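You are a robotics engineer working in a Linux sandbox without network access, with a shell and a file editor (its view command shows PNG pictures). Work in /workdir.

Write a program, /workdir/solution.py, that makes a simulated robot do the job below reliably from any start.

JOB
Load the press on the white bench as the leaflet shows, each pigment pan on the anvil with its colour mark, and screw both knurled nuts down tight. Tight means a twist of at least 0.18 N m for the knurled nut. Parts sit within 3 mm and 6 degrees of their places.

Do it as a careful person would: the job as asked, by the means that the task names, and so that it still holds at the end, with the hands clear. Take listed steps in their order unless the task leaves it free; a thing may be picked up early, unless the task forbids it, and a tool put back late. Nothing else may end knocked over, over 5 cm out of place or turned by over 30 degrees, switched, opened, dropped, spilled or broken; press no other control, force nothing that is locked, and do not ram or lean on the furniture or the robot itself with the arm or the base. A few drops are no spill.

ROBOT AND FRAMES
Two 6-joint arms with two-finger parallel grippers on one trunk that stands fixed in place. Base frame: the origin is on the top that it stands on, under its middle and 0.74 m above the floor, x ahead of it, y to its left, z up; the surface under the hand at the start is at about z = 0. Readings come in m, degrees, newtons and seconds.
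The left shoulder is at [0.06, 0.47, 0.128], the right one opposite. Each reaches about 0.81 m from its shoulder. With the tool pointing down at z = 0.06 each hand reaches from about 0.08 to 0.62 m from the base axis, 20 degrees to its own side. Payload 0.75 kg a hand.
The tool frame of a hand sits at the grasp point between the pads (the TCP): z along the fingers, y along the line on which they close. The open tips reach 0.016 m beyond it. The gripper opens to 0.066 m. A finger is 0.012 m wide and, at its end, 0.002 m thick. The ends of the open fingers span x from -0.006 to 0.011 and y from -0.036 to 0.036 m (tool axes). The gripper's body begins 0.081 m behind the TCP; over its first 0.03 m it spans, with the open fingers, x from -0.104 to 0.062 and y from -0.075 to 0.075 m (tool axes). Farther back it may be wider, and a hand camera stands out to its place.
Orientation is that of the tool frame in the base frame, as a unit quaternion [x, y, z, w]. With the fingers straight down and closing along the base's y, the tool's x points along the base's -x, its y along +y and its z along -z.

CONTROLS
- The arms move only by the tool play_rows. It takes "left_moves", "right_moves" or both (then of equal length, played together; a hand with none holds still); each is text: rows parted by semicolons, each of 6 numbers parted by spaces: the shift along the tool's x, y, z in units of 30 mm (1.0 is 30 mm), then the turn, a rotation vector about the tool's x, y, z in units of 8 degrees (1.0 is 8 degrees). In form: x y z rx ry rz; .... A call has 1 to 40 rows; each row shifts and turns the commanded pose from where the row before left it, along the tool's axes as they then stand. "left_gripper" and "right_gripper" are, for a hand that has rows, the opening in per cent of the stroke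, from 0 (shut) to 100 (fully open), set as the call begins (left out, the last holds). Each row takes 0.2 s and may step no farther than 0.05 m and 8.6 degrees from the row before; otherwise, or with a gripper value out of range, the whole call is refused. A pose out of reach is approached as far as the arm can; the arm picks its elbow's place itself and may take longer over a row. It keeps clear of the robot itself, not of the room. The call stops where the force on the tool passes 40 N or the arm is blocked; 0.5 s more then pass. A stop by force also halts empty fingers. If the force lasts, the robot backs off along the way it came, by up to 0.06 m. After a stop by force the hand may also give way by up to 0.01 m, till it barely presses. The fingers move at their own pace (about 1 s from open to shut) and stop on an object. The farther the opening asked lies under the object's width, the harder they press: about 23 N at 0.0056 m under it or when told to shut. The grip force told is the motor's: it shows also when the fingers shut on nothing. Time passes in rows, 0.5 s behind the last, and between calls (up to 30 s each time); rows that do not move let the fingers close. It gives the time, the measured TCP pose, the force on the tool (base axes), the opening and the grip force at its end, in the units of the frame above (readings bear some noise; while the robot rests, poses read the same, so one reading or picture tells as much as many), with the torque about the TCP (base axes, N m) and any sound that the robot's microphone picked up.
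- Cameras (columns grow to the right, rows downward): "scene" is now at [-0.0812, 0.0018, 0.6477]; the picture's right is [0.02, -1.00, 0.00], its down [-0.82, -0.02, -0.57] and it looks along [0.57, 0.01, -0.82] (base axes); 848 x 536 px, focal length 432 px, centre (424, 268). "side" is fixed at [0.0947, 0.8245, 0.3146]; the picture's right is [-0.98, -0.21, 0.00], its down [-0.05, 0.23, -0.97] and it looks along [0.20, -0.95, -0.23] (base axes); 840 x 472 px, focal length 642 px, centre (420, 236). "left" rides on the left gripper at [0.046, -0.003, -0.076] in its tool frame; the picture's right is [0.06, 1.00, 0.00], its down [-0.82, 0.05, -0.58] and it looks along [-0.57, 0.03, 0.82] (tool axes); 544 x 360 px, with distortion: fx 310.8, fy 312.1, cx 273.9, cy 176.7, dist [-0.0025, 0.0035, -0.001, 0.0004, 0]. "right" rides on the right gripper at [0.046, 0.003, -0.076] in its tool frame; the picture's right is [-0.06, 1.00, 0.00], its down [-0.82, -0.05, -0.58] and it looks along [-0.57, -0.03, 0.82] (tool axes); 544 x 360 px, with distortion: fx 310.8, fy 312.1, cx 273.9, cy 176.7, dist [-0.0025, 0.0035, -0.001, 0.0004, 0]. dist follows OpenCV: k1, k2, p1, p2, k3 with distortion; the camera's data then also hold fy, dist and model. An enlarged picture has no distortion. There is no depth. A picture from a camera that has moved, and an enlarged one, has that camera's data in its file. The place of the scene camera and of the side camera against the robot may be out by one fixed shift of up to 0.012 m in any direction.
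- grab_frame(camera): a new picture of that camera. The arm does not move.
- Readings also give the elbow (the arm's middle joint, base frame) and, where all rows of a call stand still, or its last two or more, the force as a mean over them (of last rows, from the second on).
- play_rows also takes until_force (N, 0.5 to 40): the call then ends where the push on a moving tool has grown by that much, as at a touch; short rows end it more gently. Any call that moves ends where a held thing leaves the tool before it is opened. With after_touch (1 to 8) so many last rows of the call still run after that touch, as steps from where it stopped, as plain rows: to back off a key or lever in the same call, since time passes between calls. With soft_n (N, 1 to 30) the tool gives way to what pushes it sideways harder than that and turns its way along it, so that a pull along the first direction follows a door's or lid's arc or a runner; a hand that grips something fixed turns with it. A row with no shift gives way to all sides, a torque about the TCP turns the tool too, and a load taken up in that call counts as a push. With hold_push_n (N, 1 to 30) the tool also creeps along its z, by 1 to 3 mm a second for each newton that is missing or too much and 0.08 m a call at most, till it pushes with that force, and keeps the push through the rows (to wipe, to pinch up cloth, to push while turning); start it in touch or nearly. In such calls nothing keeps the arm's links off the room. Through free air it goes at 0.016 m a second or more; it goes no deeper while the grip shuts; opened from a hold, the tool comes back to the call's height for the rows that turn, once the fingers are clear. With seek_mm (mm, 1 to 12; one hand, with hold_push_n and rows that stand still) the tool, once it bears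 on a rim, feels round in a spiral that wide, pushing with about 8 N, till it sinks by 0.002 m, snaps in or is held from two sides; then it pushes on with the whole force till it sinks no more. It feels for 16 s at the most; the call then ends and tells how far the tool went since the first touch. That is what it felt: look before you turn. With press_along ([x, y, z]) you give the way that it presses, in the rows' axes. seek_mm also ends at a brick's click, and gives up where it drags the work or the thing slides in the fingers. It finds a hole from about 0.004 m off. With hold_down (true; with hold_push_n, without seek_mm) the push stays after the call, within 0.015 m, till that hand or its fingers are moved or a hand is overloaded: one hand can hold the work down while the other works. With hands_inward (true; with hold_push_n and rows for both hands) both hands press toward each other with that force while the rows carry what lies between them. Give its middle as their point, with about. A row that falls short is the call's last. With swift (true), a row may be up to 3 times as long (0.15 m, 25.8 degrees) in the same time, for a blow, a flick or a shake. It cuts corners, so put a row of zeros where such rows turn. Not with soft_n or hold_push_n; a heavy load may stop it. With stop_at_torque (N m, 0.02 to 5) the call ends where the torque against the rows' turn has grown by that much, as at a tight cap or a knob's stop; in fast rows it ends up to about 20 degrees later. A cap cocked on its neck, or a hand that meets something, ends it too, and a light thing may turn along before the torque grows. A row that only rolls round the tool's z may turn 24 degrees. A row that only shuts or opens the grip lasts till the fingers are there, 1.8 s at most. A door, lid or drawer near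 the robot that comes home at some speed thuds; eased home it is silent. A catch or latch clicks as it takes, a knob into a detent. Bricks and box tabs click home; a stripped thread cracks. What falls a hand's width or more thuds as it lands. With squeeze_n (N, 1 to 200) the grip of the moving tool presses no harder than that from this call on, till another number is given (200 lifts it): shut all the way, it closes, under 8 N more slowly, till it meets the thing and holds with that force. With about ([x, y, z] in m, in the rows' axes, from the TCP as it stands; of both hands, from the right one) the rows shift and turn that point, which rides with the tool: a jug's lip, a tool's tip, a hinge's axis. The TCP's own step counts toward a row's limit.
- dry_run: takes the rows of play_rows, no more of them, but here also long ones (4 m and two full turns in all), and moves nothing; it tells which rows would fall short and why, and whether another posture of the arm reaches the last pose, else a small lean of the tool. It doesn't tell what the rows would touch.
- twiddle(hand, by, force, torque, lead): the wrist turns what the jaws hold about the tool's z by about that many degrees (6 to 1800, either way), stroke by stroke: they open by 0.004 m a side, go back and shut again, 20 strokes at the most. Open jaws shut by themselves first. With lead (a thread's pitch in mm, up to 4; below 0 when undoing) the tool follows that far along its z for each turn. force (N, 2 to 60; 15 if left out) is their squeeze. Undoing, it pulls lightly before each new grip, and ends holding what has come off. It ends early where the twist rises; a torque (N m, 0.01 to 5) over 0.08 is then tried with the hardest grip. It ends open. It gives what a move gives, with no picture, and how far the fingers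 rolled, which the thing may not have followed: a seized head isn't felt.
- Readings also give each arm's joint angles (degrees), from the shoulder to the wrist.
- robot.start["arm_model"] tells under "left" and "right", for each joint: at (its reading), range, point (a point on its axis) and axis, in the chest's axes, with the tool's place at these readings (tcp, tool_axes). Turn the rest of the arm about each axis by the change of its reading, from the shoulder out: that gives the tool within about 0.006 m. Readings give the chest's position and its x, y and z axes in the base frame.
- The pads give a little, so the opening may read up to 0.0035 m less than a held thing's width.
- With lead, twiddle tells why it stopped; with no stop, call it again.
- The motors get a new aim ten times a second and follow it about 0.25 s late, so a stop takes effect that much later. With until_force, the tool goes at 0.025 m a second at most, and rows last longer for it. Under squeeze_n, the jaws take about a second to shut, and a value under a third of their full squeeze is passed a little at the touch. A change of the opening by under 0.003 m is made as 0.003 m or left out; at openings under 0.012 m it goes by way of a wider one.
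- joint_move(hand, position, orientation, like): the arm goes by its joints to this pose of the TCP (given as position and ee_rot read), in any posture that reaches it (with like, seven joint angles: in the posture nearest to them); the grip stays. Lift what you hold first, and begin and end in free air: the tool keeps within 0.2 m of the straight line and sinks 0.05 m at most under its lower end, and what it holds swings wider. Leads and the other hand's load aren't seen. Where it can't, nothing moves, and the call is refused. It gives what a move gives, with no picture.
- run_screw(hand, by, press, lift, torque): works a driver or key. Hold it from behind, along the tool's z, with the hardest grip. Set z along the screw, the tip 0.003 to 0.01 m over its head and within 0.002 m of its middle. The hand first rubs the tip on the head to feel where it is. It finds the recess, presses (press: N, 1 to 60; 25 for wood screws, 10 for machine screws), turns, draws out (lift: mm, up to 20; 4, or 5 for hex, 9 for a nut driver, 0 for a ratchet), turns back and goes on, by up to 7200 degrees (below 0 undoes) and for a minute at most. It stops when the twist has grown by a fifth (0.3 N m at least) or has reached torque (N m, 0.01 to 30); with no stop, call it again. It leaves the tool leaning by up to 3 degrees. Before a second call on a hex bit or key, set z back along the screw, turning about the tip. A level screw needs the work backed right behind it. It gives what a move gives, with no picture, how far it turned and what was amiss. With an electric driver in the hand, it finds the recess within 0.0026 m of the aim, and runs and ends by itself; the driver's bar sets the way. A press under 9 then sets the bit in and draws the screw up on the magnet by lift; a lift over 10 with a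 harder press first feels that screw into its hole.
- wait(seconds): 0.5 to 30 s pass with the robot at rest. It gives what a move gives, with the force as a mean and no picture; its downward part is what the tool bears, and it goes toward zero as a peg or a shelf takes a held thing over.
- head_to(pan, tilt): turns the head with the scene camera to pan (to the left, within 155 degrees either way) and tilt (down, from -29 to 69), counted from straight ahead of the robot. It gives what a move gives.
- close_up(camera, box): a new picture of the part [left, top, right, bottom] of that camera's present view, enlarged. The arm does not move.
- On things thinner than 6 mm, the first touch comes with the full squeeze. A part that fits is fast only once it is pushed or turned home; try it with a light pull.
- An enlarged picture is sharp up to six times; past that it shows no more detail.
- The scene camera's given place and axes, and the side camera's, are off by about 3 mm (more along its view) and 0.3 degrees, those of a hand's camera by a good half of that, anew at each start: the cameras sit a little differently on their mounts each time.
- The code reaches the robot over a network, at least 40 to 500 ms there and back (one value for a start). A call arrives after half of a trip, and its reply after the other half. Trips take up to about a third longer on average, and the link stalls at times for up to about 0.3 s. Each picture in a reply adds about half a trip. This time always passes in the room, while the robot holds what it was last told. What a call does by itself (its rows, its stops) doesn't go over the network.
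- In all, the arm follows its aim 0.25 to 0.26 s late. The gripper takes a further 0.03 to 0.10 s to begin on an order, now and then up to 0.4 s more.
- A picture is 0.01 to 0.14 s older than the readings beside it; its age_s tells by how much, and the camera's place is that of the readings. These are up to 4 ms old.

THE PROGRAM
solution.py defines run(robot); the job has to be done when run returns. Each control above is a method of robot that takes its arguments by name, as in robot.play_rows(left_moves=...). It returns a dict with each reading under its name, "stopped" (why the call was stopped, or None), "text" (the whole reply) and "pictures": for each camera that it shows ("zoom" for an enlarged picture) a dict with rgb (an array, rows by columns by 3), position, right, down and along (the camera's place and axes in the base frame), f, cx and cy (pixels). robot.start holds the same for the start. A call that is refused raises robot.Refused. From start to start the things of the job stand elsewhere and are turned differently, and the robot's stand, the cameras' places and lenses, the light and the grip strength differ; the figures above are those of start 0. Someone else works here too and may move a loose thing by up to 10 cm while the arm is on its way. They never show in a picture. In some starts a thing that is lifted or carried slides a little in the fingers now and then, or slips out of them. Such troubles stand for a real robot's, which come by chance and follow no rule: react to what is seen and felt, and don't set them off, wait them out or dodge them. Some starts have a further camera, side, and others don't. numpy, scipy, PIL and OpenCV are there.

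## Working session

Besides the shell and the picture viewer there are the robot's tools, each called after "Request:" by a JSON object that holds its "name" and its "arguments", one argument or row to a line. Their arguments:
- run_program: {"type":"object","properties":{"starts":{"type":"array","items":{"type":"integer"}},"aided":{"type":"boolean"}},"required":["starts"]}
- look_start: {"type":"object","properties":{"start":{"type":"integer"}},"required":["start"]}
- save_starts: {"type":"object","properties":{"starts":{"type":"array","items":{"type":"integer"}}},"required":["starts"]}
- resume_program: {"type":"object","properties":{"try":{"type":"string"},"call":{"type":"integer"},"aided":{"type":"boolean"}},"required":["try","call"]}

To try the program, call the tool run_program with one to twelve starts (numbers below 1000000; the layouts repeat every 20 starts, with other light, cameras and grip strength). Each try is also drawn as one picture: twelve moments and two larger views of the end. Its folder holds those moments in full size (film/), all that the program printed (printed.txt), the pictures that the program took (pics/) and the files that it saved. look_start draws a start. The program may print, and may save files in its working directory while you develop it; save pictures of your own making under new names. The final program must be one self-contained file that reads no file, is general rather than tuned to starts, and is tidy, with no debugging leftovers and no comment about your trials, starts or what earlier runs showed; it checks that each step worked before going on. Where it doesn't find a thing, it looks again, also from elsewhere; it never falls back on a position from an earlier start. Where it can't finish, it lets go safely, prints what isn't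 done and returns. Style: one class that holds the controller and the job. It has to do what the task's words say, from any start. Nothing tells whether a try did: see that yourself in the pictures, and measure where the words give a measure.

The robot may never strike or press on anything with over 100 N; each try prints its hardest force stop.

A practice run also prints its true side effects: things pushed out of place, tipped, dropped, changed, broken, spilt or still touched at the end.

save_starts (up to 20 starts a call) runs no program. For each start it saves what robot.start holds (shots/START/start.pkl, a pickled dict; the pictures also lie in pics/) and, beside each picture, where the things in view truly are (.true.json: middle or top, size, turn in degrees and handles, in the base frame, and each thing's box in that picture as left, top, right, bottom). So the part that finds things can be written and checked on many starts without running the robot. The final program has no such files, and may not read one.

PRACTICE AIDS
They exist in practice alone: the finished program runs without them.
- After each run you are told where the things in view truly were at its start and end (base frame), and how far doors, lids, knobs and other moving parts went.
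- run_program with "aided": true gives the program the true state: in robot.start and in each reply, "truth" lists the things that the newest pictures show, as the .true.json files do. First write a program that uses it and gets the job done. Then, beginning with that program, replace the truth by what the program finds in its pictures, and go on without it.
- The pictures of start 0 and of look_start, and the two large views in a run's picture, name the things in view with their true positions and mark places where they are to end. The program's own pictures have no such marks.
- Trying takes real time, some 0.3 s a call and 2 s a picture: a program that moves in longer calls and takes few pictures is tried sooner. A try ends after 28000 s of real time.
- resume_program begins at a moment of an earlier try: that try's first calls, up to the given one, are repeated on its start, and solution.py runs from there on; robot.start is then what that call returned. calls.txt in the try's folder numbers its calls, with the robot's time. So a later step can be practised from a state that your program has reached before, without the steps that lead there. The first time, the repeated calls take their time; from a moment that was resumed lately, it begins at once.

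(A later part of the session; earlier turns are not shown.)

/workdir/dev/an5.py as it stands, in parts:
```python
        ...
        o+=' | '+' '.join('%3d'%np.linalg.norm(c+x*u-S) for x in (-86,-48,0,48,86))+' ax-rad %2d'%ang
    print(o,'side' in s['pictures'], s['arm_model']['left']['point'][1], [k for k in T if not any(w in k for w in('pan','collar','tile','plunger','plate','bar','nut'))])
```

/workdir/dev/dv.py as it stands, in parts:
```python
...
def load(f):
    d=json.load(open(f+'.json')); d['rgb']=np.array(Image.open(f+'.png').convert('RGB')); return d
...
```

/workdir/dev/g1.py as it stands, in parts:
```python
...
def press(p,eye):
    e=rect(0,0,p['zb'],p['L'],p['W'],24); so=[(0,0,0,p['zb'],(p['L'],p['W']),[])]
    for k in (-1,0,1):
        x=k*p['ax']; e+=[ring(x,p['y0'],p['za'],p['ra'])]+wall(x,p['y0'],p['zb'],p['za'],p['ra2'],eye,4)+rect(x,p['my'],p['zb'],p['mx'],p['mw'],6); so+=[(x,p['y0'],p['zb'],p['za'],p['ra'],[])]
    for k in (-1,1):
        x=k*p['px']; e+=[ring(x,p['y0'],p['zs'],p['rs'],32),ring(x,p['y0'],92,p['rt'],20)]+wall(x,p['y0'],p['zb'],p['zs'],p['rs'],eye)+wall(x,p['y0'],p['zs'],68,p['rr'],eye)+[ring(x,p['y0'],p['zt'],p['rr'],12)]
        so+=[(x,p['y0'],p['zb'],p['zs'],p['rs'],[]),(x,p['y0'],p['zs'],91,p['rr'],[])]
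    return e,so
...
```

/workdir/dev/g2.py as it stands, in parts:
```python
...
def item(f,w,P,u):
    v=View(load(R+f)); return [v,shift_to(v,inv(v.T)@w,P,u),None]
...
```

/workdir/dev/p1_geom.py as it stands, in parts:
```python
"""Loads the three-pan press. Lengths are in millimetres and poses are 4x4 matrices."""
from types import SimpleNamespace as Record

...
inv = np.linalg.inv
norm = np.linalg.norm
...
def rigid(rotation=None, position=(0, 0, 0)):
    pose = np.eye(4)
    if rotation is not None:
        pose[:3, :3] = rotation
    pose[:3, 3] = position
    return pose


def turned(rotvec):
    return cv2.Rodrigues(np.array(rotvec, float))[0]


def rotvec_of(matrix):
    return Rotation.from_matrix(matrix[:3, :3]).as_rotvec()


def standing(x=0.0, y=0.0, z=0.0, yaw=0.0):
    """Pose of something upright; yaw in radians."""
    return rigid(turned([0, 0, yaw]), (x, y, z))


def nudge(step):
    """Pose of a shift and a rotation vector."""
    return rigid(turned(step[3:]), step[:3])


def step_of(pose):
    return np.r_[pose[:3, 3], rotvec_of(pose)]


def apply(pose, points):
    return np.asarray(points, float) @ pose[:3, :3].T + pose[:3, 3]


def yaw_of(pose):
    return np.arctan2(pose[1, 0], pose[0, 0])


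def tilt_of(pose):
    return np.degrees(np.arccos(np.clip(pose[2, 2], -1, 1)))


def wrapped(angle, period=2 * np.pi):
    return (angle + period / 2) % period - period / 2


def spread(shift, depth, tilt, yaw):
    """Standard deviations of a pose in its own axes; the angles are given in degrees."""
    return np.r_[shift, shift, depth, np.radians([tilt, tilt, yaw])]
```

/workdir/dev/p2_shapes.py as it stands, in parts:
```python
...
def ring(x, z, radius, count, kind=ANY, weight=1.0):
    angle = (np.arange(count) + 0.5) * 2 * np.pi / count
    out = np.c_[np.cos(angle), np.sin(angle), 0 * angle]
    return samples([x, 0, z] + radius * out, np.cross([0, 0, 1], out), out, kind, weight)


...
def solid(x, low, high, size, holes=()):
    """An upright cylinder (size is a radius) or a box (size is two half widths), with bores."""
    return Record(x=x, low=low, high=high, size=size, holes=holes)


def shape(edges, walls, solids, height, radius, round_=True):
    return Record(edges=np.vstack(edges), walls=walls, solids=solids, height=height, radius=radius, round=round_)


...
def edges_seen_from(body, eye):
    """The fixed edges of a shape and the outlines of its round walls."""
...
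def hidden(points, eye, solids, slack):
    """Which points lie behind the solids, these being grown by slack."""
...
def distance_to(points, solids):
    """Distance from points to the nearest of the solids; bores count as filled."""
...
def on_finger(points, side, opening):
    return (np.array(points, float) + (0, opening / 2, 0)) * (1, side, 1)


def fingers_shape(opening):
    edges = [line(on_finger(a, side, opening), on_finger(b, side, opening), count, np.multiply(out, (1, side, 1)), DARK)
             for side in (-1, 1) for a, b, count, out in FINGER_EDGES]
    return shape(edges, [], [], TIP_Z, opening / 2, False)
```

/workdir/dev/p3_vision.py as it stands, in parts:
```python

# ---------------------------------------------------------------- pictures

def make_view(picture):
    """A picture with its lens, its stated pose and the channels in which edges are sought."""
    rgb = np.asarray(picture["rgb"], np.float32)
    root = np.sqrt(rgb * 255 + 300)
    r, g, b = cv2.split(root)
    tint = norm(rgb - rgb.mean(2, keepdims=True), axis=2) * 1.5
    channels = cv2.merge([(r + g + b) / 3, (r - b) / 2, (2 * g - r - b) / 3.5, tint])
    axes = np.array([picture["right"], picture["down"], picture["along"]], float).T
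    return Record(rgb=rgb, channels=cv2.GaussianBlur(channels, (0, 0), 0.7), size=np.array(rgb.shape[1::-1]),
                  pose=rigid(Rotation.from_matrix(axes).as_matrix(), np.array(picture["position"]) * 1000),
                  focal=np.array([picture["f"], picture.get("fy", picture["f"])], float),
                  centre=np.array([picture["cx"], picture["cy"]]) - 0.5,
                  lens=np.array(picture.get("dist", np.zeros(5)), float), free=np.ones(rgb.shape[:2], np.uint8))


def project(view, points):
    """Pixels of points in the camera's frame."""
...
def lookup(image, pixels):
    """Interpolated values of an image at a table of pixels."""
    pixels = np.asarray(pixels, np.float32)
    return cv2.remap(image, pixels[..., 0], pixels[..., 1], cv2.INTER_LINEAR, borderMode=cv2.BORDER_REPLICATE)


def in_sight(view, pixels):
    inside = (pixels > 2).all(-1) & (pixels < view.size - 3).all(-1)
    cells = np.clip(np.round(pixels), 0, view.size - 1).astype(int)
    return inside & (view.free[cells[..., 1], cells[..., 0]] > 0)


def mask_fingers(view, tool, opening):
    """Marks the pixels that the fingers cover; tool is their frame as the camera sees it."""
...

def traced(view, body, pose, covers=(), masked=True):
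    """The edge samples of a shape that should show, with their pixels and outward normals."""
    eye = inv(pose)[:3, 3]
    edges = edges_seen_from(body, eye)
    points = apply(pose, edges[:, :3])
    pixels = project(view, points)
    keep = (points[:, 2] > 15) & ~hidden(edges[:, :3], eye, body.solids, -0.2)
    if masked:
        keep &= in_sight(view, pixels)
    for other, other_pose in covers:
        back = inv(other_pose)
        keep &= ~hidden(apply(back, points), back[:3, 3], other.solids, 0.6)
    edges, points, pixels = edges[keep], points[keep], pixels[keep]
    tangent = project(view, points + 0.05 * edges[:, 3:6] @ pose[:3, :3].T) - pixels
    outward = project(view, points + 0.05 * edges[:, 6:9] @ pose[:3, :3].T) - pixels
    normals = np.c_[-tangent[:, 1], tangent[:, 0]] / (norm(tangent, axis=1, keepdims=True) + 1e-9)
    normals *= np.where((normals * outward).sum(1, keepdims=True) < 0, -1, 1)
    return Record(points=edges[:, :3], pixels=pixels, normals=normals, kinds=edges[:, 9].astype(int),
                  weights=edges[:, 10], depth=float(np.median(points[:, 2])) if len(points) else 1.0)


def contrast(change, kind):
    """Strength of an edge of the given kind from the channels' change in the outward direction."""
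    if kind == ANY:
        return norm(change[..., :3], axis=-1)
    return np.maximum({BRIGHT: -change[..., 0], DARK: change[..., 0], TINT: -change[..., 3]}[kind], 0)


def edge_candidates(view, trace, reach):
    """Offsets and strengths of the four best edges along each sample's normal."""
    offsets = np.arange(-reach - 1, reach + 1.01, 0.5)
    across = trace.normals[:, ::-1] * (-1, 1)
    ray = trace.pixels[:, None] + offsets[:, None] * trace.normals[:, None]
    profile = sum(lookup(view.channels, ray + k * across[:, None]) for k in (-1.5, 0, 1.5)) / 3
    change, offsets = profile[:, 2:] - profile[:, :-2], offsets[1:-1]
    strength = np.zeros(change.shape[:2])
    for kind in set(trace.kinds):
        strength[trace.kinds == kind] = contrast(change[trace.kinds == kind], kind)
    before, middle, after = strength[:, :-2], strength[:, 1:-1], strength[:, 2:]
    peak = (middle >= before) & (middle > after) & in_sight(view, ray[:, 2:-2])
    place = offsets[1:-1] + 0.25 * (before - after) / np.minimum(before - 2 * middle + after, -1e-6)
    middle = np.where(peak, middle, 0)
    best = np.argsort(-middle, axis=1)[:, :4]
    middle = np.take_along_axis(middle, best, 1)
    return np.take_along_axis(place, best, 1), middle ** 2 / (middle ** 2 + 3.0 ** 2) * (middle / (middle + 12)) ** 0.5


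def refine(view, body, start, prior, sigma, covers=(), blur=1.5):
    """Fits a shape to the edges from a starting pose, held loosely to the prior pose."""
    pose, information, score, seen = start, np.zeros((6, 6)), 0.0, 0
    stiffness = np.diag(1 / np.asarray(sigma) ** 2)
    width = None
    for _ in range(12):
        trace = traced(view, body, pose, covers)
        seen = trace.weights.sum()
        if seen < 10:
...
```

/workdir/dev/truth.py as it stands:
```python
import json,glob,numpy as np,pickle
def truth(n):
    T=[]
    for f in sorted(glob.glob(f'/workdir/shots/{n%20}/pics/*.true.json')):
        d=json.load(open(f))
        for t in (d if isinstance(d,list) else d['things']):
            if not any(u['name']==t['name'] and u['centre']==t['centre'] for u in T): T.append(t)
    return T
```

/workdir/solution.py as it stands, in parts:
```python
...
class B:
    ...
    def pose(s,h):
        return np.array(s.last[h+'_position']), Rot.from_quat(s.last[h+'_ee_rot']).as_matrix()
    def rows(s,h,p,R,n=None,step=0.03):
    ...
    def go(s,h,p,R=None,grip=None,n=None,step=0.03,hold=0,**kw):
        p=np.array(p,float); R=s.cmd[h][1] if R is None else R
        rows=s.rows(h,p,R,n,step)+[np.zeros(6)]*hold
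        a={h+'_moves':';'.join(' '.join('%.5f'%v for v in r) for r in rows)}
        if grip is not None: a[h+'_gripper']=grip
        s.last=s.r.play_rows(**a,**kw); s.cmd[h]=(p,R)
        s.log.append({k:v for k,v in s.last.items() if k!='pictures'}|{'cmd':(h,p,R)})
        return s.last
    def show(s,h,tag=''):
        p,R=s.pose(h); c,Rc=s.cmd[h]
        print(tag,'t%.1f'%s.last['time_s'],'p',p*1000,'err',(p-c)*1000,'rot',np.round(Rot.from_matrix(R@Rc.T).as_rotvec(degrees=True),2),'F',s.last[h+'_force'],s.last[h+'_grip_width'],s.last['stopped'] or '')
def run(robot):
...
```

View /tmp/b.png

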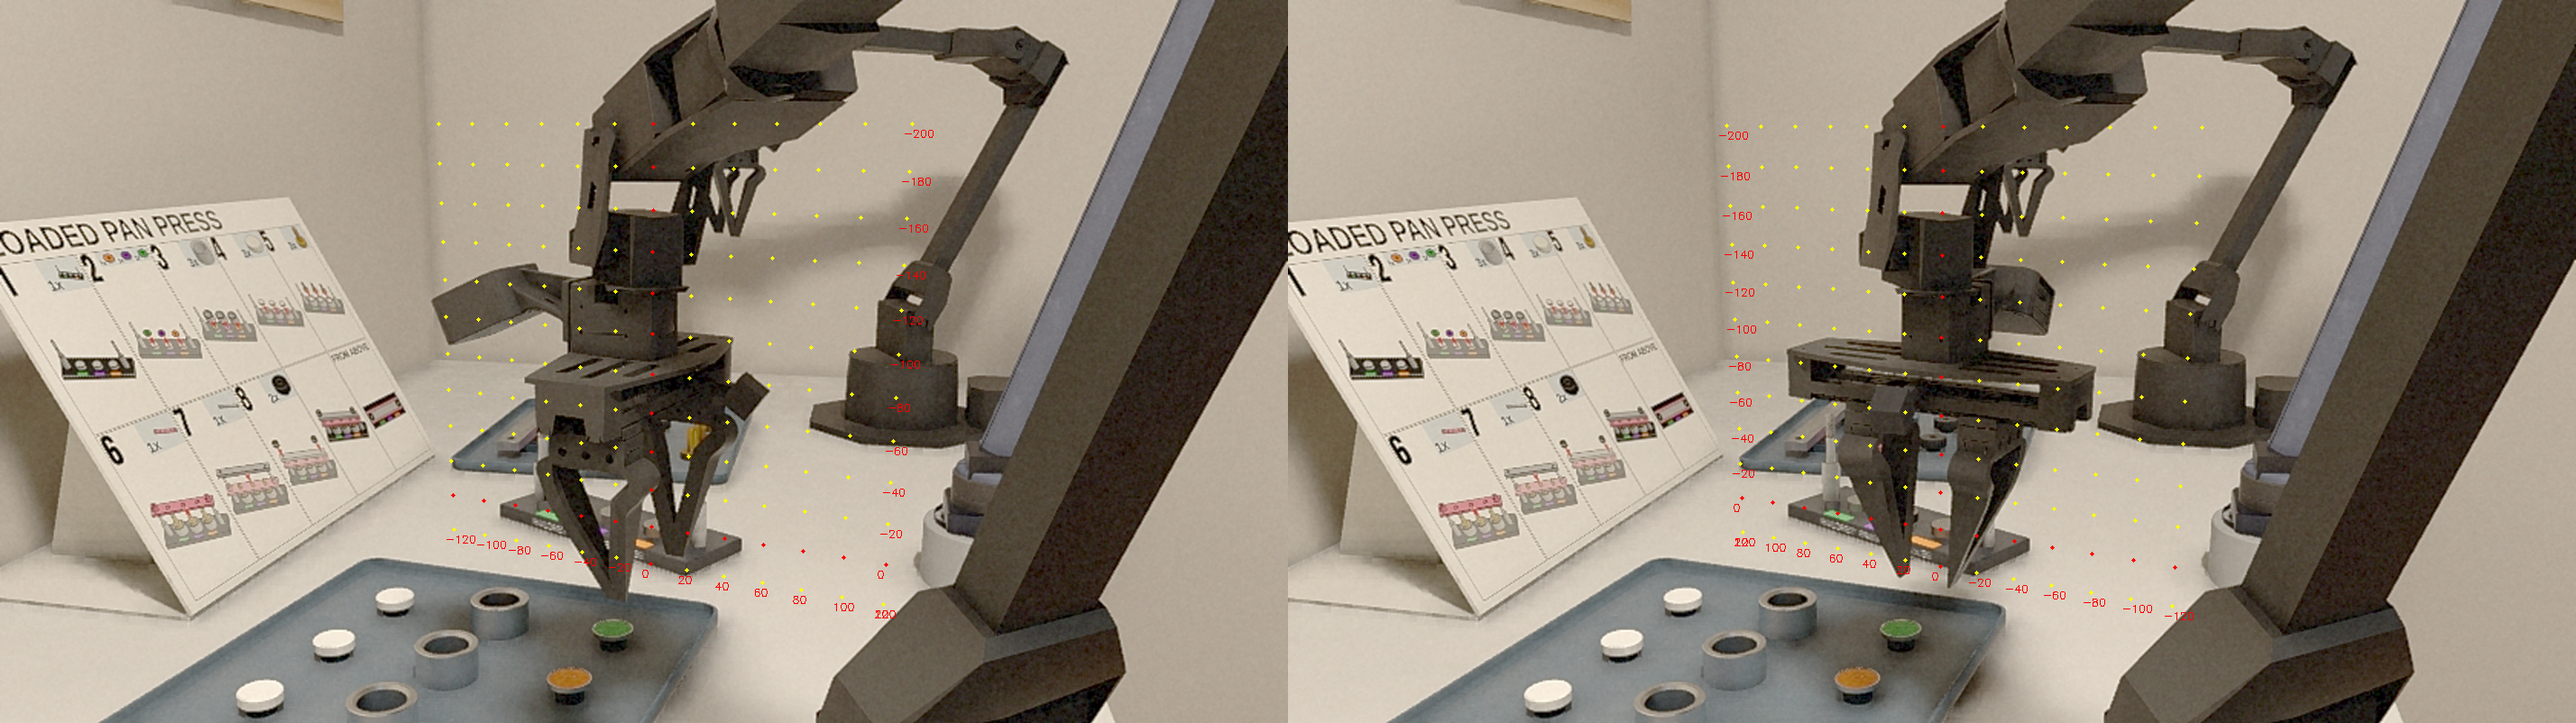

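```bash
cd /workdir/dev && python3 - <<'E'
s=open('p3_vision.py').read()
i=s.index('def refine(')
s=s[:i]+'''def refine(view, body, start, prior, covariance, covers=(), blur=1.5):
    """Fits a shape to the edges from a starting pose, held loosely to the prior pose."""
    pose, information, score, seen = start, np.zeros((6, 6)), 0.0, 0
    stiffness = inv(covariance)
    width = None
    for _ in range(12):
        trace = traced(view, body, pose, covers)
        seen = trace.weights.sum()
        if seen < 10:
            return Record(pose=pose, information=np.zeros((6, 6)), score=0.0, seen=seen)
        scale = view.focal[0] / trace.depth
        last = width is not None and width <= 0.81
        width = max(0.8, blur * scale if width is None else width * 0.62)
        offsets, strengths = edge_candidates(view, trace, np.ceil(2.5 * width + 1))
        points = apply(pose, trace.points)
        pull = trace.normals * view.focal / points[:, 2:]
        pull = np.c_[pull, -(pull * points[:, :2]).sum(1) / points[:, 2]] @ pose[:3, :3]
        jacobian = np.c_[pull, np.cross(trace.points, pull)]
        noise = np.hypot(0.12, 0.035 * scale) * np.sqrt(max(1.0, seen / 25)) * max(1.0, width / 1.5)
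        step, away = np.zeros(6), step_of(inv(prior) @ pose)
        for _ in range(4):
            misses = offsets - (jacobian @ step)[:, None]
            votes = strengths * np.exp(-0.5 * (misses / width) ** 2)
            votes *= (trace.weights * np.sqrt(votes.max(1)) / (votes.sum(1) + 0.03))[:, None]
            information = jacobian.T @ (jacobian * votes.sum(1)[:, None]) / noise ** 2
            step += np.linalg.solve(information + stiffness,
                                    jacobian.T @ (votes * misses).sum(1) / noise ** 2 - stiffness @ (away + step))
        pose = pose @ nudge(step)
        score = trace.weights @ (strengths * np.exp(-0.5 * (misses / width) ** 2)).max(1) / seen
        if last:
            break
    return Record(pose=pose, information=information, score=score, seen=seen)


def search(view, body, pose, radius, turns, count, covers=()):
    """The best supported poses of a shape that is slid and turned in its own plane, with their support."""
    cell = (1.0 if body.round else 1.6) * (1.0 if radius < 60 else 1.4)
    half, rim = int(radius / cell) + 1, int(body.radius / cell) + 2
    steps = np.arange(-half - rim, half + rim + 1) * cell
    grid = np.stack(np.meshgrid(steps, steps, [0.0]), -1)[:, :, 0]
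    smooth = cv2.GaussianBlur(view.channels, (0, 0), 0.5 * cell * view.focal[0] / max(norm(pose[:3, 3]), 60))

    @cache
    def slopes(level):
        points = apply(pose, grid + (0, 0, level))
        pixels = project(view, points)
        flat, free = lookup(smooth, pixels), in_sight(view, pixels) & (points[..., 2] > 15)
        return [cv2.Sobel(flat, -1, *axis, scale=0.125) * free[..., None] for axis in ((1, 0), (0, 1))]

    @cache
    def support(level, kind, sector):
        (gx, gy), a, b = slopes(level), cos(sector * np.pi / 12), sin(sector * np.pi / 12)
        strength = np.maximum(contrast(a * gx + b * gy, kind) - 0.7 * contrast(a * gy - b * gx, ANY), 0)
        return strength / (strength + 6)

    edges = shown(body, body.edges, pose, covers)
    edges = edges[::max(1, len(edges) // 110)]
    best, best_turn = np.zeros((2, 2 * half + 1, 2 * half + 1), np.float32)
    for turn in turns:
        cells = np.round(apply(standing(yaw=turn), edges[:, :3])[:, :2] / cell).astype(int) + rim
        sectors = np.round((np.arctan2(edges[:, 7], edges[:, 6]) + turn) * 12 / np.pi).astype(int)
        votes = np.zeros_like(best)
        for (x, y), sector, (level, kind, weight) in zip(cells, sectors, edges[:, (2, 9, 10)].tolist()):
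            layer = support(round(level), int(kind), sector % (12 if kind == ANY else 24))
            votes += weight * layer[y:y + len(votes), x:x + len(votes)]
        votes = cv2.GaussianBlur(votes, (0, 0), 0.7) - 0.6 * cv2.GaussianBlur(votes, (0, 0), 4)
        best_turn[votes > best] = turn
        best = np.maximum(best, votes)
    peaks = np.argwhere((best >= cv2.dilate(best, np.ones((7, 7)))) & (best > 0))
    peaks = sorted(peaks, key=lambda p: -best[p[0], p[1]])[:count]
    return [(best[y, x], pose @ standing((x - half) * cell, (y - half) * cell, 0, best_turn[y, x])) for y, x in peaks]


def fit(view, body, pose, covariance, covers=()):
    """Pose of a shape in the camera's frame, given a guess and its covariance."""
    sigma = np.sqrt(np.diag(covariance))
    starts = []
    if sigma[:2].max() > 0.8:
        turns = (0,) if body.round or sigma[5] < 0.01 else np.linspace(-2, 2, 7) * sigma[5]
        for rise in (0,) if sigma[2] < 2.0 else (-1.5, 0, 1.5):
            starts += search(view, body, pose @ standing(z=rise * sigma[2]), 3.5 * sigma[:2].max() + 2, turns, 2, covers)
    starts = [pose] + [start for _, start in sorted(starts, key=lambda item: -item[0])[:3]]
    fits = [refine(view, body, start, pose, covariance, covers, 1.0 if body.round else 1.5) for start in starts]
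    best = max(fits, key=lambda f: f.score * f.seen ** 0.5)
    again = refine(view, body, best.pose, pose, covariance, covers, 0.5)
    return again if again.score > 0.97 * best.score else best


def colour_at(view, pose, points):
    """Median colour of some points of a shape, and how much their brightness varies."""
    rgb = lookup(view.rgb, project(view, apply(pose, points))[None])[0]
    low, middle, high = np.percentile(rgb.sum(1), (10, 50, 90))
    return np.median(rgb, 0), (high - low) / (middle + 30)
'''
old=s[s.index('def traced('):s.index('    tangent = project(view, points + 0.05')]
new='''def shown(body, edges, pose, covers):
    """The edge samples that neither the shape itself nor its covers hide from the camera."""
    keep = ~hidden(edges[:, :3], inv(pose)[:3, 3], body.solids, -0.2)
    for other, other_pose in covers:
        back = inv(other_pose)
        keep &= ~hidden(apply(back @ pose, edges[:, :3]), back[:3, 3], other.solids, 0.6)
    return edges[keep]


def traced(view, body, pose, covers=()):
    """The edge samples of a shape that should show, with their pixels and outward normals."""
    edges = shown(body, edges_seen_from(body, inv(pose)[:3, 3]), pose, covers)
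    points = apply(pose, edges[:, :3])
    pixels = project(view, points)
    keep = (points[:, 2] > 15) & in_sight(view, pixels)
    edges, points, pixels = edges[keep], points[keep], pixels[keep]
'''
s=s.replace(old,new)
open('p3_vision.py','w').write(s)
g=open('p1_geom.py').read()
g=g.replace('from types import SimpleNamespace as Record','from functools import cache\nfrom itertools import permutations\nfrom math import cos, sin\nfrom types import SimpleNamespace as Record')
g=g.replace('''    """Standard deviations of a pose in its own axes; the angles are given in degrees."""
    return np.r_[shift, shift, depth, np.radians([tilt, tilt, yaw])]''','''    """Covariance of a pose from its standard deviations; the angles are given in degrees."""
    return np.diag(np.r_[shift, shift, depth, np.radians([tilt, tilt, yaw])] ** 2)''')
open('p1_geom.py','w').write(g)
E
cat > e3.py <<'E'
from dv import *
from truth import truth
FOOT=dict(press=0,pan=13,collar=4,tile=10,plunger=4,nut=4,plate=13,bar=13)
FACE={'pan':(4,(3,6,9)),'tile':(7,(3,6,9)),'collar':(22,(17,)),'nut':(15,(7,9,11)),'plunger':(8,(0,5,9))}
for n in map(int,sys.argv[1:]):
  T=truth(n)
  for f in sorted(glob.glob(f'../runs/008_start{n}/pics/00?_zoom.png')):
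    v=make_view(load(f[:-4])); white=np.percentile(v.rgb.reshape(-1,3),80,axis=0)
    ray=v.pose[:3,:3]@np.r_[(v.size/2-v.centre)/v.focal,1]; c=v.pose[:3,3]-ray*v.pose[2,3]/ray[2]
    for k,b in SHAPES.items():
        t=time.time()
        P=inv(v.pose)@standing(c[0],c[1],FOOT[k])
        S=search(v,b,P,290,(0,) if b.round else np.radians(np.arange(0,360 if k=='press' else 180,2.5)),7 if b.round else 2); t1=time.time()-t
        o=[]
        for sup,p in S:
            r=refine(v,b,p,p,spread(3,8,1,3)); W=v.pose@r.pose
            d,near=min((norm(np.array(u['centre'][:2])*1000-W[:2,3]),u['name']) for u in T)
            col=''
            if k in FACE:
                z,rs=FACE[k]; rgb,var=colour_at(v,r.pose,np.vstack([ring(0,z,a,12)[:,:3] for a in rs])); col='%s v%.2f'%((rgb/white*100).astype(int),var)
            if r.score>0.33: o.append('%.2f/%d z%+.0f %s %s'%(r.score,r.seen,W[2,3]-FOOT[k],near.split()[-1][:5] if d<22 else '-',col))
        print(n,f[-12:-9],k,'%.1fs'%t1,' | '.join(o))
E
python3 e3.py 18
```

```text
18 006 press 1.8s 
18 006 pan 0.4s 0.82/76 z-6 pigme [66 35  3] v0.11 | 0.71/76 z-7 pigme [29 63 30] v0.14 | 0.73/76 z-15 pigme [52 27 74] v0.16 | 0.49/76 z+7 tile [80 79 77] v0.09 | 0.44/76 z+11 tile [61 60 55] v0.10 | 0.44/76 z+7 tile [64 62 59] v0.06
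18 006 collar 1.1s 0.70/131 z-6 colla [71 69 67] v0.06 | 0.71/131 z-6 colla [67 65 62] v0.03 | 0.66/131 z-6 colla [73 72 70] v0.06 | 0.37/131 z-10 tile [14 15 14] v0.68 | 0.35/131 z-12 tile [18 20 21] v0.72 | 0.38/131 z-48 - [19 23 24] v0.74 | 0.33/131 z-14 tile [27 31 34] v0.93
18 006 tile 0.4s 0.84/99 z+11 tile [61 60 56] v0.09 | 0.81/99 z+9 tile [80 80 77] v0.09 | 0.77/99 z+12 tile [64 63 59] v0.06 | 0.57/99 z+22 pigme [66 35  3] v0.09 | 0.51/99 z+16 pigme [29 63 30] v0.16 | 0.48/99 z+13 pigme [52 28 74] v0.14
18 006 plunger 1.0s 0.50/105 z+44 colla [1 2 2] v0.69 | 0.45/104 z+36 colla [1 1 2] v0.72 | 0.41/104 z-16 pigme [65 33  1] v0.17 | 0.42/104 z+7 tile [61 60 57] v0.08 | 0.39/104 z+3 tile [63 61 57] v0.06 | 0.37/104 z+1 tile [82 82 80] v0.07 | 0.33/103 z+2 pigme [51 27 72] v0.11
18 006 plate 0.7s 
18 006 bar 0.9s 
18 006 nut 0.9s 0.55/105 z-1 colla [3 4 5] v0.65 | 0.51/105 z+4 colla [2 3 3] v0.67 | 0.47/105 z-5 tile [60 59 55] v0.17 | 0.44/105 z-7 tile [64 62 59] v0.37 | 0.43/105 z-29 - [80 80 78] v0.11 | 0.45/105 z-17 pigme [66 35  3] v0.07 | 0.45/105 z+5 colla [12 17 22] v1.02
18 007 press 2.0s 0.71/388 z-0 press  | 0.35/388 z-0 - 
18 007 pan 0.5s 0.82/76 z-5 pigme [75 39  3] v0.08 | 0.72/76 z-7 pigme [32 71 34] v0.15 | 0.63/76 z-4 plung [27 13  0] v0.53 | 0.48/76 z+10 tile [72 70 66] v0.06 | 0.47/76 z+23 - [53 50 46] v0.04 | 0.44/76 z+11 tile [70 67 64] v0.08 | 0.48/76 z+24 - [54 51 48] v0.04
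18 007 collar 1.2s 0.73/131 z-5 colla [76 74 71] v0.04 | 0.70/131 z-6 colla [80 78 75] v0.07 | 0.40/131 z-14 tile [16 17 16] v0.75 | 0.43/132 z-30 - [12 11 11] v0.80 | 0.42/131 z-34 press [13 11 11] v0.73 | 0.43/131 z-23 - [8 8 9] v0.91 | 0.35/131 z-14 tile [20 23 23] v0.74
18 007 tile 0.3s 0.80/99 z+13 tile [70 67 64] v0.08 | 0.62/99 z+16 - [53 50 46] v0.04 | 0.62/99 z+17 press [55 52 48] v0.05 | 0.61/99 z+20 - [54 51 48] v0.04 | 0.81/100 z+10 tile [72 71 67] v0.06 | 0.57/99 z+23 pigme [74 39  3] v0.09 | 0.52/98 z+16 pigme [33 71 34] v0.16
18 007 plunger 0.6s 0.58/104 z-1 plung [26 13  1] v0.50 | 0.50/104 z+44 colla [1 1 2] v0.77 | 0.47/104 z+25 - [54 51 47] v0.03 | 0.46/104 z+35 colla [0 1 1] v0.70 | 0.41/105 z+4 tile [70 68 65] v0.07 | 0.46/103 z+29 press [56 52 49] v0.04 | 0.42/104 z+19 - [53 50 46] v0.03
18 007 plate 1.0s 
18 007 bar 0.6s 0.35/182 z+18 press 
18 007 nut 0.5s 0.52/105 z+1 colla [2 3 4] v0.61 | 0.53/105 z+1 colla [3 4 5] v0.74 | 0.70/82 z-3 nut [13 12 11] v0.08 | 0.44/105 z+9 - [54 52 49] v0.05 | 0.42/105 z-23 plung [32 17  0] v0.57 | 0.47/105 z-8 tile [68 66 62] v0.21 | 0.45/105 z-9 tile [72 70 66] v0.28
18 008 press 1.5s 0.70/251 z-0 press 
18 008 pan 0.3s 0.63/76 z+1 plung [32 17  0] v0.57 | 0.62/76 z-2 plung [35 17  0] v0.60 | 0.62/76 z-4 plung [34 16  1] v0.53 | 0.48/76 z+20 - [63 61 57] v0.03 | 0.48/76 z+18 press [65 63 60] v0.02 | 0.37/76 z-8 - [112  64  79] v0.58
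18 008 collar 0.8s 0.42/131 z-27 press [17 16 14] v0.70 | 0.44/132 z-34 - [13 14 13] v0.83
18 008 tile 0.4s 0.63/99 z+14 - [63 61 57] v0.04 | 0.62/99 z+17 press [65 63 59] v0.03 | 0.62/62 z+6 - [64 63 59] v0.04 | 0.35/99 z-4 - [102  57  71] v0.39
18 008 plunger 0.6s 0.61/103 z-2 plung [27 14  2] v0.54 | 0.58/104 z-2 plung [28 12  0] v0.58 | 0.66/105 z-4 plung [23 12  0] v0.75 | 0.49/105 z+31 press [66 64 61] v0.03 | 0.43/104 z+26 - [62 61 56] v0.03 | 0.38/104 z+14 - [100  57  70] v0.24
18 008 plate 0.6s 0.76/270 z+1 plate  | 0.47/270 z+5 - 
18 008 bar 0.6s 0.76/182 z-3 bar  | 0.46/182 z-5 plate 
18 008 nut 0.5s 0.64/105 z-2 nut [16 15 15] v0.11 | 0.62/105 z-1 - [16 15 14] v0.12 | 0.42/105 z+10 - [64 64 61] v0.05 | 0.40/105 z-24 plung [38 24  0] v0.49 | 0.43/105 z+2 - [57 57 54] v0.04 | 0.38/105 z-15 plung [43 26  1] v0.67 | 0.50/105 z-30 press [65 63 60] v0.02
```

```bash
cd /workdir/dev && python3 - <<'E'
s=open('p3_vision.py').read()
old=s[s.index('    root = np.sqrt(rgb'):s.index('    axes = np.array([picture')]
new='''    r, g, b = cv2.split(rgb)
    tint = norm(rgb - rgb.mean(2, keepdims=True), axis=2) * 1.5
    channels = cv2.merge([(r + g + b) / 3, (r - b) / 2, (2 * g - r - b) / 3.5, tint])
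    gain = 8 / np.sqrt(cv2.GaussianBlur(channels[..., 0], (0, 0), 1.5) + 2)
'''
s=s.replace(old,new).replace("return Record(rgb=rgb, channels=cv2.GaussianBlur(channels, (0, 0), 0.7), size","return Record(rgb=rgb, channels=cv2.GaussianBlur(channels, (0, 0), 0.7), gain=gain, size")
s=s.replace("    middle = np.where(peak, middle, 0)\n","    middle = np.where(peak, middle, 0) * lookup(view.gain, ray[:, 2:-2])\n")
s=s.replace("""        flat, free = lookup(smooth, pixels), in_sight(view, pixels) & (points[..., 2] > 15)
        return [cv2.Sobel(flat, -1, *axis, scale=0.125) * free[..., None] for axis in ((1, 0), (0, 1))]""","""        flat, gain = lookup(smooth, pixels), lookup(view.gain, pixels) * (in_sight(view, pixels) & (points[..., 2] > 15))
        return [cv2.Sobel(flat, -1, *axis, scale=0.125) * gain[..., None] for axis in ((1, 0), (0, 1))]""")
open('p3_vision.py','w').write(s)
E
sed -i 's/if r.score>0.33/if r.score>0.56/' e3.py; python3 e3.py 3 | grep -v 's $'
```

```text
3 006 pan 0.3s 0.85/76 z-8 pigme [99 57 12] v0.06 | 0.75/76 z-16 pigme [65 35 83] v0.08 | 0.70/76 z-13 pigme [28 54 25] v0.14
3 006 collar 0.8s 0.66/131 z-8 colla [81 74 69] v0.04 | 0.66/131 z-9 colla [84 77 72] v0.06 | 0.67/131 z-9 colla [86 79 75] v0.05
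3 006 tile 0.3s 0.80/99 z+7 tile [75 69 63] v0.04 | 0.82/100 z+6 tile [100 100 102] v0.00 | 0.61/99 z+15 press [64 57 53] v0.01 | 0.61/99 z+13 - [60 53 48] v0.01 | 0.82/100 z+5 tile [96 89 85] v0.11
3 007 pan 0.3s 0.70/76 z-13 pigme [28 58 27] v0.14 | 0.68/76 z-1 plung [32 19  1] v0.59
3 007 collar 0.8s 0.69/131 z-7 colla [83 80 78] v0.06
3 007 tile 0.3s 0.60/99 z+13 - [61 58 53] v0.01 | 0.60/99 z+12 press [64 62 59] v0.01 | 0.61/99 z+12 - [63 60 57] v0.02 | 0.80/100 z+7 tile [76 74 71] v0.04 | 0.76/68 z+7 tile [97 97 95] v0.11
3 007 plunger 0.6s 0.58/104 z-0 plung [29 15  1] v0.59
3 007 plate 0.6s 0.73/155 z+2 plate 
3 007 nut 0.5s 0.68/105 z-1 nut [19 17 18] v0.02
3 008 pan 0.3s 0.66/76 z-3 plung [35 21  1] v0.54 | 0.69/76 z-5 plung [34 19  1] v0.55 | 0.66/76 z-4 plung [35 20  1] v0.56
3 008 plunger 0.6s 0.65/104 z-2 plung [29 17  1] v0.52 | 0.67/103 z-4 plung [29 15  1] v0.69 | 0.61/105 z+0 plung [31 18  1] v0.62
3 008 plate 0.6s 0.75/271 z+0 plate 
3 008 bar 0.6s 0.76/182 z-2 bar 
3 008 nut 0.5s 0.67/105 z-1 - [19 19 19] v0.03 | 0.66/105 z-0 nut [20 20 20] v0.03
```

```bash
cd /workdir/dev && cat > e4.py <<'E'
from dv import *
from truth import truth
ims=[]
for n in (0,1,3,8,11,16,18):
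    T=[t for t in truth(n) if 'pan press' in t['name']][0]
    v=make_view(load(f'../runs/008_start{n}/pics/007_zoom')); b=SHAPES['press']
    ray=v.pose[:3,:3]@np.r_[(v.size/2-v.centre)/v.focal,1]; c=v.pose[:3,3]-ray*v.pose[2,3]/ray[2]
    S=search(v,b,inv(v.pose)@standing(c[0],c[1],0),290,np.radians(np.arange(0,360,2.5)),2)
    o=[]
    for sup,p in S[:1]:
        for fl in (0,np.pi):
            q=p@standing(yaw=fl); r=refine(v,b,q,q,spread(3,8,1,3)); r=refine(v,b,r.pose,q,spread(3,8,1,3),(),.8); W=v.pose@r.pose
            print(n,'%.1f %.2f'%(sup,r.score),W[:3,3]-np.array(T['centre'])*(1000,1000,0),'%.1f'%np.degrees(wrapped(yaw_of(W)-np.radians(T['yaw']))),'%.1f'%tilt_of(W))
E
python3 e4.py
```

```text
0 68.2 0.73 [-2.03  2.82 -4.92] -0.6 0.5
0 68.2 0.59 [-2.1   2.74 -4.99] 179.4 0.6
1 69.1 0.70 [ 2.97 -7.12 -9.08] 0.1 0.1
1 69.1 0.56 [  3.94  -7.23 -10.63] -179.9 0.2
3 70.9 0.69 [-0.96 -3.41 -1.67] -0.0 0.7
3 70.9 0.55 [-1.08 -3.42 -1.55] 180.0 0.7
8 19.7 0.14 [  46.38 -321.15    6.44] 107.3 0.4
8 19.7 0.09 [  49.84 -322.71    1.01] -73.2 1.6
11 75.1 0.73 [-1.87 -3.3  -0.25] -0.1 0.1
11 75.1 0.60 [-2.06 -3.32 -0.18] 179.9 0.3
16 67.9 0.67 [ 0.07  3.39 -0.53] -0.1 0.4
16 67.9 0.54 [ 1.15  3.37 -2.06] 179.9 0.6
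18 76.6 0.71 [ 0.59  2.59 -0.44] -0.1 0.4
18 76.6 0.57 [ 0.43  2.65 -0.27] 179.9 0.4
```

```bash
cd /workdir; ls runs/008_start8/pics runs/008_start3/pics | tr '\n' ' '; cat runs/008_start8/calls.txt | cut -c1-150
```

```text
runs/008_start3/pics: 000_left.json 000_left.png 000_right.json 000_right.png 000_scene.json 000_scene.png 000_side.json 000_side.png 005_scene.json 005_scene.png 006_zoom.json 006_zoom.png 007_zoom.json 007_zoom.png 008_zoom.json 008_zoom.png  runs/008_start8/pics: 000_left.json 000_left.png 000_right.json 000_right.png 000_scene.json 000_scene.png 000_side.json 000_side.png 004_scene.json 004_scene.png 005_zoom.json 005_zoom.png 006_zoom.json 006_zoom.png 007_zoom.json 007_zoom.png 1 1.4 s play_rows
2 3.4 s play_rows
3 4.5 s head_to
4 4.6 s grab_frame
5 4.8 s close_up
6 4.9 s close_up
7 5.0 s close_up
```

```bash
cd /workdir/dev && cat > p4_hand.py <<'E'


# ---------------------------------------------------------------- the arm and the hand

FULL_OPENING = 66.0
EASY_BEND, LEAST_BEND = 36.0, 25.0


def arm_links(model, chest):
    shoulder, elbow, wrist = np.array(model["point"])[[1, 3, 5]] * 1000
    return Record(shoulder=shoulder + chest, upper=norm(elbow - shoulder), fore=norm(wrist - elbow),
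                  hand=norm(np.array(model["tcp"]) * 1000 - wrist))


def wrist_from_shoulder(links, tool):
    return tool[:3, 3] - links.hand * tool[:3, 2] - links.shoulder


def posture(links, tool):
    """Bend of the elbow, pitch and roll of the wrist in degrees; the bend is 0 beyond reach."""
    ray = wrist_from_shoulder(links, tool)
    bend = np.arccos(np.clip((ray @ ray - links.upper ** 2 - links.fore ** 2) / (2 * links.upper * links.fore), -1, 1))
    dip = np.arctan2(links.upper * sin(bend), links.fore + links.upper * cos(bend))
    forearm = turned(np.array([-ray[1], ray[0], 0]) / norm(ray[:2]) * dip) @ ray / norm(ray)
    x, y, z = forearm @ tool[:3, :3]
    return np.degrees([bend, np.arctan2(np.hypot(x, y), z), np.arctan2(-y, -x)])


def within_reach(links, tool, bend):
    """The pose, drawn towards the shoulder as far as is needed to keep the elbow bent."""
    ray = wrist_from_shoulder(links, tool)
    longest = links.upper ** 2 + links.fore ** 2 + 2 * links.upper * links.fore * cos(np.radians(bend))
    excess = max(0.0, 1 - np.sqrt(max(longest - ray[2] ** 2, 1.0)) / norm(ray[:2]))
    return shifted(tool, -excess * ray * (1, 1, 0))


def bearing(links, position):
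    return np.arctan2(position[1] - links.shoulder[1], position[0] - links.shoulder[0])


def swivel(links, tool):
    """How far the hand is turned about the vertical from the arm's own direction."""
    return wrapped(np.arctan2(-tool[0, 1], tool[1, 1]) - bearing(links, tool[:3, 3]))


def swung(links, start, end, stride):
    """Poses from start to end that keep a held thing upright and do not wind the wrist up."""
    swivels = np.array([swivel(links, start), swivel(links, end)])
    headings = swivels + [bearing(links, start[:3, 3]), bearing(links, end[:3, 3])]
    first, last = (standing(yaw=-yaw) @ rigid(pose[:3, :3]) for yaw, pose in zip(headings, (start, end)))
    lean = rotvec_of(inv(first) @ last)
    count = int(max(norm(end[:3, 3] - start[:3, 3]) / stride,
                    (abs(headings[1] - headings[0]) + norm(lean)) / np.radians(7))) + 1
    poses = []
    for share in np.arange(1, count + 1) / count:
        position = start[:3, 3] + share * (end[:3, 3] - start[:3, 3])
        yaw = bearing(links, position) + np.interp(share, (0, 1), swivels)
        poses.append(standing(*position, yaw) @ first @ rigid(turned(share * lean)))
    return poses


def straight(start, end, stride):
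    twist = twist_between(start, end)
    count = int(max(norm(twist[:3]) / stride, norm(twist[3:]) / np.radians(7.5))) + 1
    return [moved(start, twist * k / count) for k in range(1, count + 1)]


def holding(height, lean, middle=TIP_MIDDLE):
    """Pose of the tool in the frame of a part whose axis meets the finger ends at that height."""
    turn = turned([0, -np.radians(lean), 0]) @ np.diag([-1.0, 1, -1])
    return rigid(turn, (0, 0, height)) @ rigid(None, (-middle - np.clip(lean / 12, -2, 2), 0, -TIP_Z))


@cache
def hand_points(opening):
    """Points on those sides of the fingers, rail, camera and bracket that can meet something."""
    points = []
    for z in np.arange(TIP_Z, -66, -4.0):
        half, thick = (np.interp(-z, (-TIP_Z, 20, 36, 47, 66), sizes)
                       for sizes in ((5, 12.5, 17, 25, 26), (1.5, 17.5, 25, 34, 38)))
        xs, ys = np.linspace(-half, half, int(half / 3) + 2), np.linspace(0, thick, int(thick / 6) + 2)
        rim = [(x, y) for x in xs for y in ys if abs(x) == half or y in (0, thick)]
        points += [on_finger((TIP_MIDDLE + x, y, z), side, opening) for x, y in rim for side in (-1, 1)]
    for low, high, half, z in ((-26, 30, 75, -68), (34, 62, 14, -64), (-108, -30, 24, -95)):
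        points += [(x, y, z) for x in np.linspace(low, high, (high - low) // 7 + 1)
                   for y in np.linspace(-half, half, half // 4 + 1)]
    return np.array(points)
E
python3 - <<'E'
g=open('p1_geom.py').read()
g=g.replace('''def apply(pose''','''def moved(pose, twist):
    """The pose shifted and turned about its own origin, both in the axes in which it is given."""
    return rigid(turned(twist[3:]) @ pose[:3, :3], pose[:3, 3] + twist[:3])


def twist_between(start, end):
    return np.r_[end[:3, 3] - start[:3, 3], rotvec_of(end[:3, :3] @ start[:3, :3].T)]


def shifted(pose, shift):
    return rigid(pose[:3, :3], pose[:3, 3] + shift)


def raised(pose, height):
    return shifted(pose, (0, 0, height))


def apply(pose''')
open('p1_geom.py','w').write(g)
E
cat > p5_class.py <<'E'


# ---------------------------------------------------------------- the job

def part(name, width, grip, foot, entry, release, seat, slack, shade, face):
    """Heights: of the finger ends on the part, then of its foot as supplied, on entering, when let go and seated."""
    return Record(name=name, width=width, grip=grip, foot=foot, entry=entry, release=release, seat=seat,
                  slack=slack, shade=shade, face=face)


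def disc(z, radii):
    return np.vstack([ring(0, z, radius, 12)[:, :3] for radius in radii])


def strip(z):
    return np.array([(x, y, z) for x in (-66, -30, -20, 20, 30, 66) for y in (-7, 0, 7)])


PARTS = {
    "press": part("press", 72, 0, 0, 0, 0, 0, 0, "dark", strip(BASE_TOP) + (0, 25, 0)),
    "plate": part("guide plate", 36, 1.0, 13, 92, 48, 48, 0.5, "tinted", strip(6)),
    "bar": part("pressure bar", 24, 2.0, 13, 92, 66, 66, 0.5, "light", strip(10)),
    "collar": part("collar", 38, 13.0, 4, 26, 14, 14, 0.7, "light", disc(22, (17,))),
    "pan": part("pan", 26, 1.4, 13, 22, 22, 22, 0.5, "tinted", disc(4, (3, 6, 9))),
    "plunger": part("plunger", 12, 13.0, 4, 36, 33, 33, 0.6, "brass", disc(8, (0, 5, 9))),
    "tile": part("tile", 25, 3.8, 10, 36, 33, 26, 0.7, "light", disc(7, (3, 6, 9))),
    "nut": part("knurled nut", 28.5, 5.0, 4, 92, 86, 76, 0.45, "dark", disc(15, (7, 9, 11))),
}
STEPS = ([(kind, x) for kind in ("pan", "collar", "tile", "plunger") for x in ANVILS]
         + [("plate", 0.0), ("bar", 0.0)] + [("nut", x) for x in POSTS])
SURVEY_STRIPS = ((60, 500), (-220, 240), (-520, -80))
TRUNK = shape([ring(0, 0, 1, 1)], [], [solid(0, 0, 60, 60), solid(0, 0, 700, 35)], 700, 60)
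SPARE_OPENING = 11.0


class Setback(Exception):
    """A step did not work out."""


class Lost(Setback):
    """A thing is not where it was."""

    def __init__(self, thing):
        super().__init__(f"the {thing.part.name} is not in sight")
        self.thing = thing


class PressLoader:
    """Keeps one joint estimate of the hands, cameras and things, and works through the leaflet with it."""

    def __init__(self, robot):
        self.robot = robot
        self.frames, self.covariance = [], np.zeros((0, 0))
        self.things, self.press, self.marks, self.done = [], None, {}, []
        self.arms = [self.new_arm(name) for name in ("left", "right")]
        picture = robot.start["pictures"]["scene"]
        stated = make_view(picture).pose
        self.head = self.new_frame(stated, None, spread(7, 7, 0.35, 0.35), reading=stated)
        self.bench = None

    def new_arm(self, name):
        start = self.robot.start
        reading = self.reading(start, name)
        arm = self.new_frame(reading, None, spread(5, 5, 2.5, 2.5), name=name, reading=reading, command=reading,
                             looked=reading, bias=np.zeros(6), opening=start[name + "_grip_width"] * 1000,
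                             links=arm_links(start["arm_model"][name], np.array(start["chest position"]) * 1000),
                             held=None, parked=False)
        mount = inv(reading) @ make_view(start["pictures"][name]).pose
        arm.camera = self.new_frame(mount, arm, spread(2, 2, 0.3, 0.3))
        return arm

    # ------------------------------------------------------------ the estimate

    def new_frame(self, pose, parent, covariance, **more):
        frame = Record(pose=pose, parent=parent, cells=slice(len(self.covariance), len(self.covariance) + 6), **more)
        self.frames.append(frame)
        self.covariance = np.pad(self.covariance, (0, 6))
        self.loosen(frame, covariance)
        return frame

    def loosen(self, frame, covariance):
        self.covariance[frame.cells, frame.cells] += covariance

    def attach(self, frame, parent, pose, covariance):
        """Makes a frame ride on a parent from now on; the covariance is given in the frame's own axes."""
        frame.parent, frame.pose = parent, pose
        self.covariance[frame.cells], self.covariance[:, frame.cells] = 0, 0
        axes = np.kron(np.eye(2), pose[:3, :3])
        self.loosen(frame, axes @ covariance @ axes.T)

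    def where(self, frame):
        return np.eye(4) if frame is None else self.where(frame.parent) @ frame.pose

    def relation(self, camera, frame):
        """The frame as the camera should see it, with that pose's derivative and covariance."""
        pose = self.where(frame)
        slope = np.zeros((6, len(self.covariance)))
        for link, sign in ((frame, 1), (camera, -1)):
            while link is not None:
                axes = pose[:3, :3].T @ self.where(link.parent)[:3, :3]
                lever = (inv(pose) @ self.where(link))[:3, 3]
                slope[:, link.cells] += sign * np.block([[axes, np.cross(lever, axes.T).T], [0 * axes, axes]])
                link = link.parent
        return inv(self.where(camera)) @ pose, slope, slope @ self.covariance @ slope.T + spread(0.03, 0.03, 0.02, 0.02)

    def covers(self, camera, thing):
        """The other things that may hide some of this one, as the camera sees them."""
        back = inv(self.where(camera))
        centre = (back @ self.where(thing))[:3, 3]
        found = []
        for other in self.things:
            pose = back @ self.where(other)
            apart = norm(np.cross(pose[:3, 3], centre)) / norm(centre)
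            if other is not thing and apart < other.body.radius + other.body.height + thing.body.radius + 20:
                found.append((other.body, pose))
        return found

    def observe(self, camera, view, frame, body, covers=(), least=0.4):
        """Matches a shape in a picture; a good match corrects the whole estimate."""
        guess, slope, covariance = self.relation(camera, frame)
        found = fit(view, body, guess, covariance, covers)
        if found.score < least or found.seen < 20:
            return False
        gain = self.covariance @ slope.T @ inv(covariance)
        change = gain @ step_of(inv(guess) @ found.pose)
        self.covariance -= gain @ (covariance - inv(inv(covariance) + found.information)) @ gain.T
        self.covariance = (self.covariance + self.covariance.T) / 2
        for each in self.frames:
            each.pose = moved(each.pose, change[each.cells])
        return True

    def sees(self, camera, view, thing):
        return self.observe(camera, view, thing, thing.body, self.covers(camera, thing))

    @staticmethod
    def follow(frame, reading):
        """Carries a frame along with its reading, whose error is taken to stay as it was."""
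        frame.pose = rigid(frame.pose[:3, :3] @ frame.reading[:3, :3].T @ reading[:3, :3],
                           frame.pose[:3, 3] + reading[:3, 3] - frame.reading[:3, 3])
        frame.reading = reading

    # ------------------------------------------------------------ moving

    @staticmethod
    def reading(reply, name):
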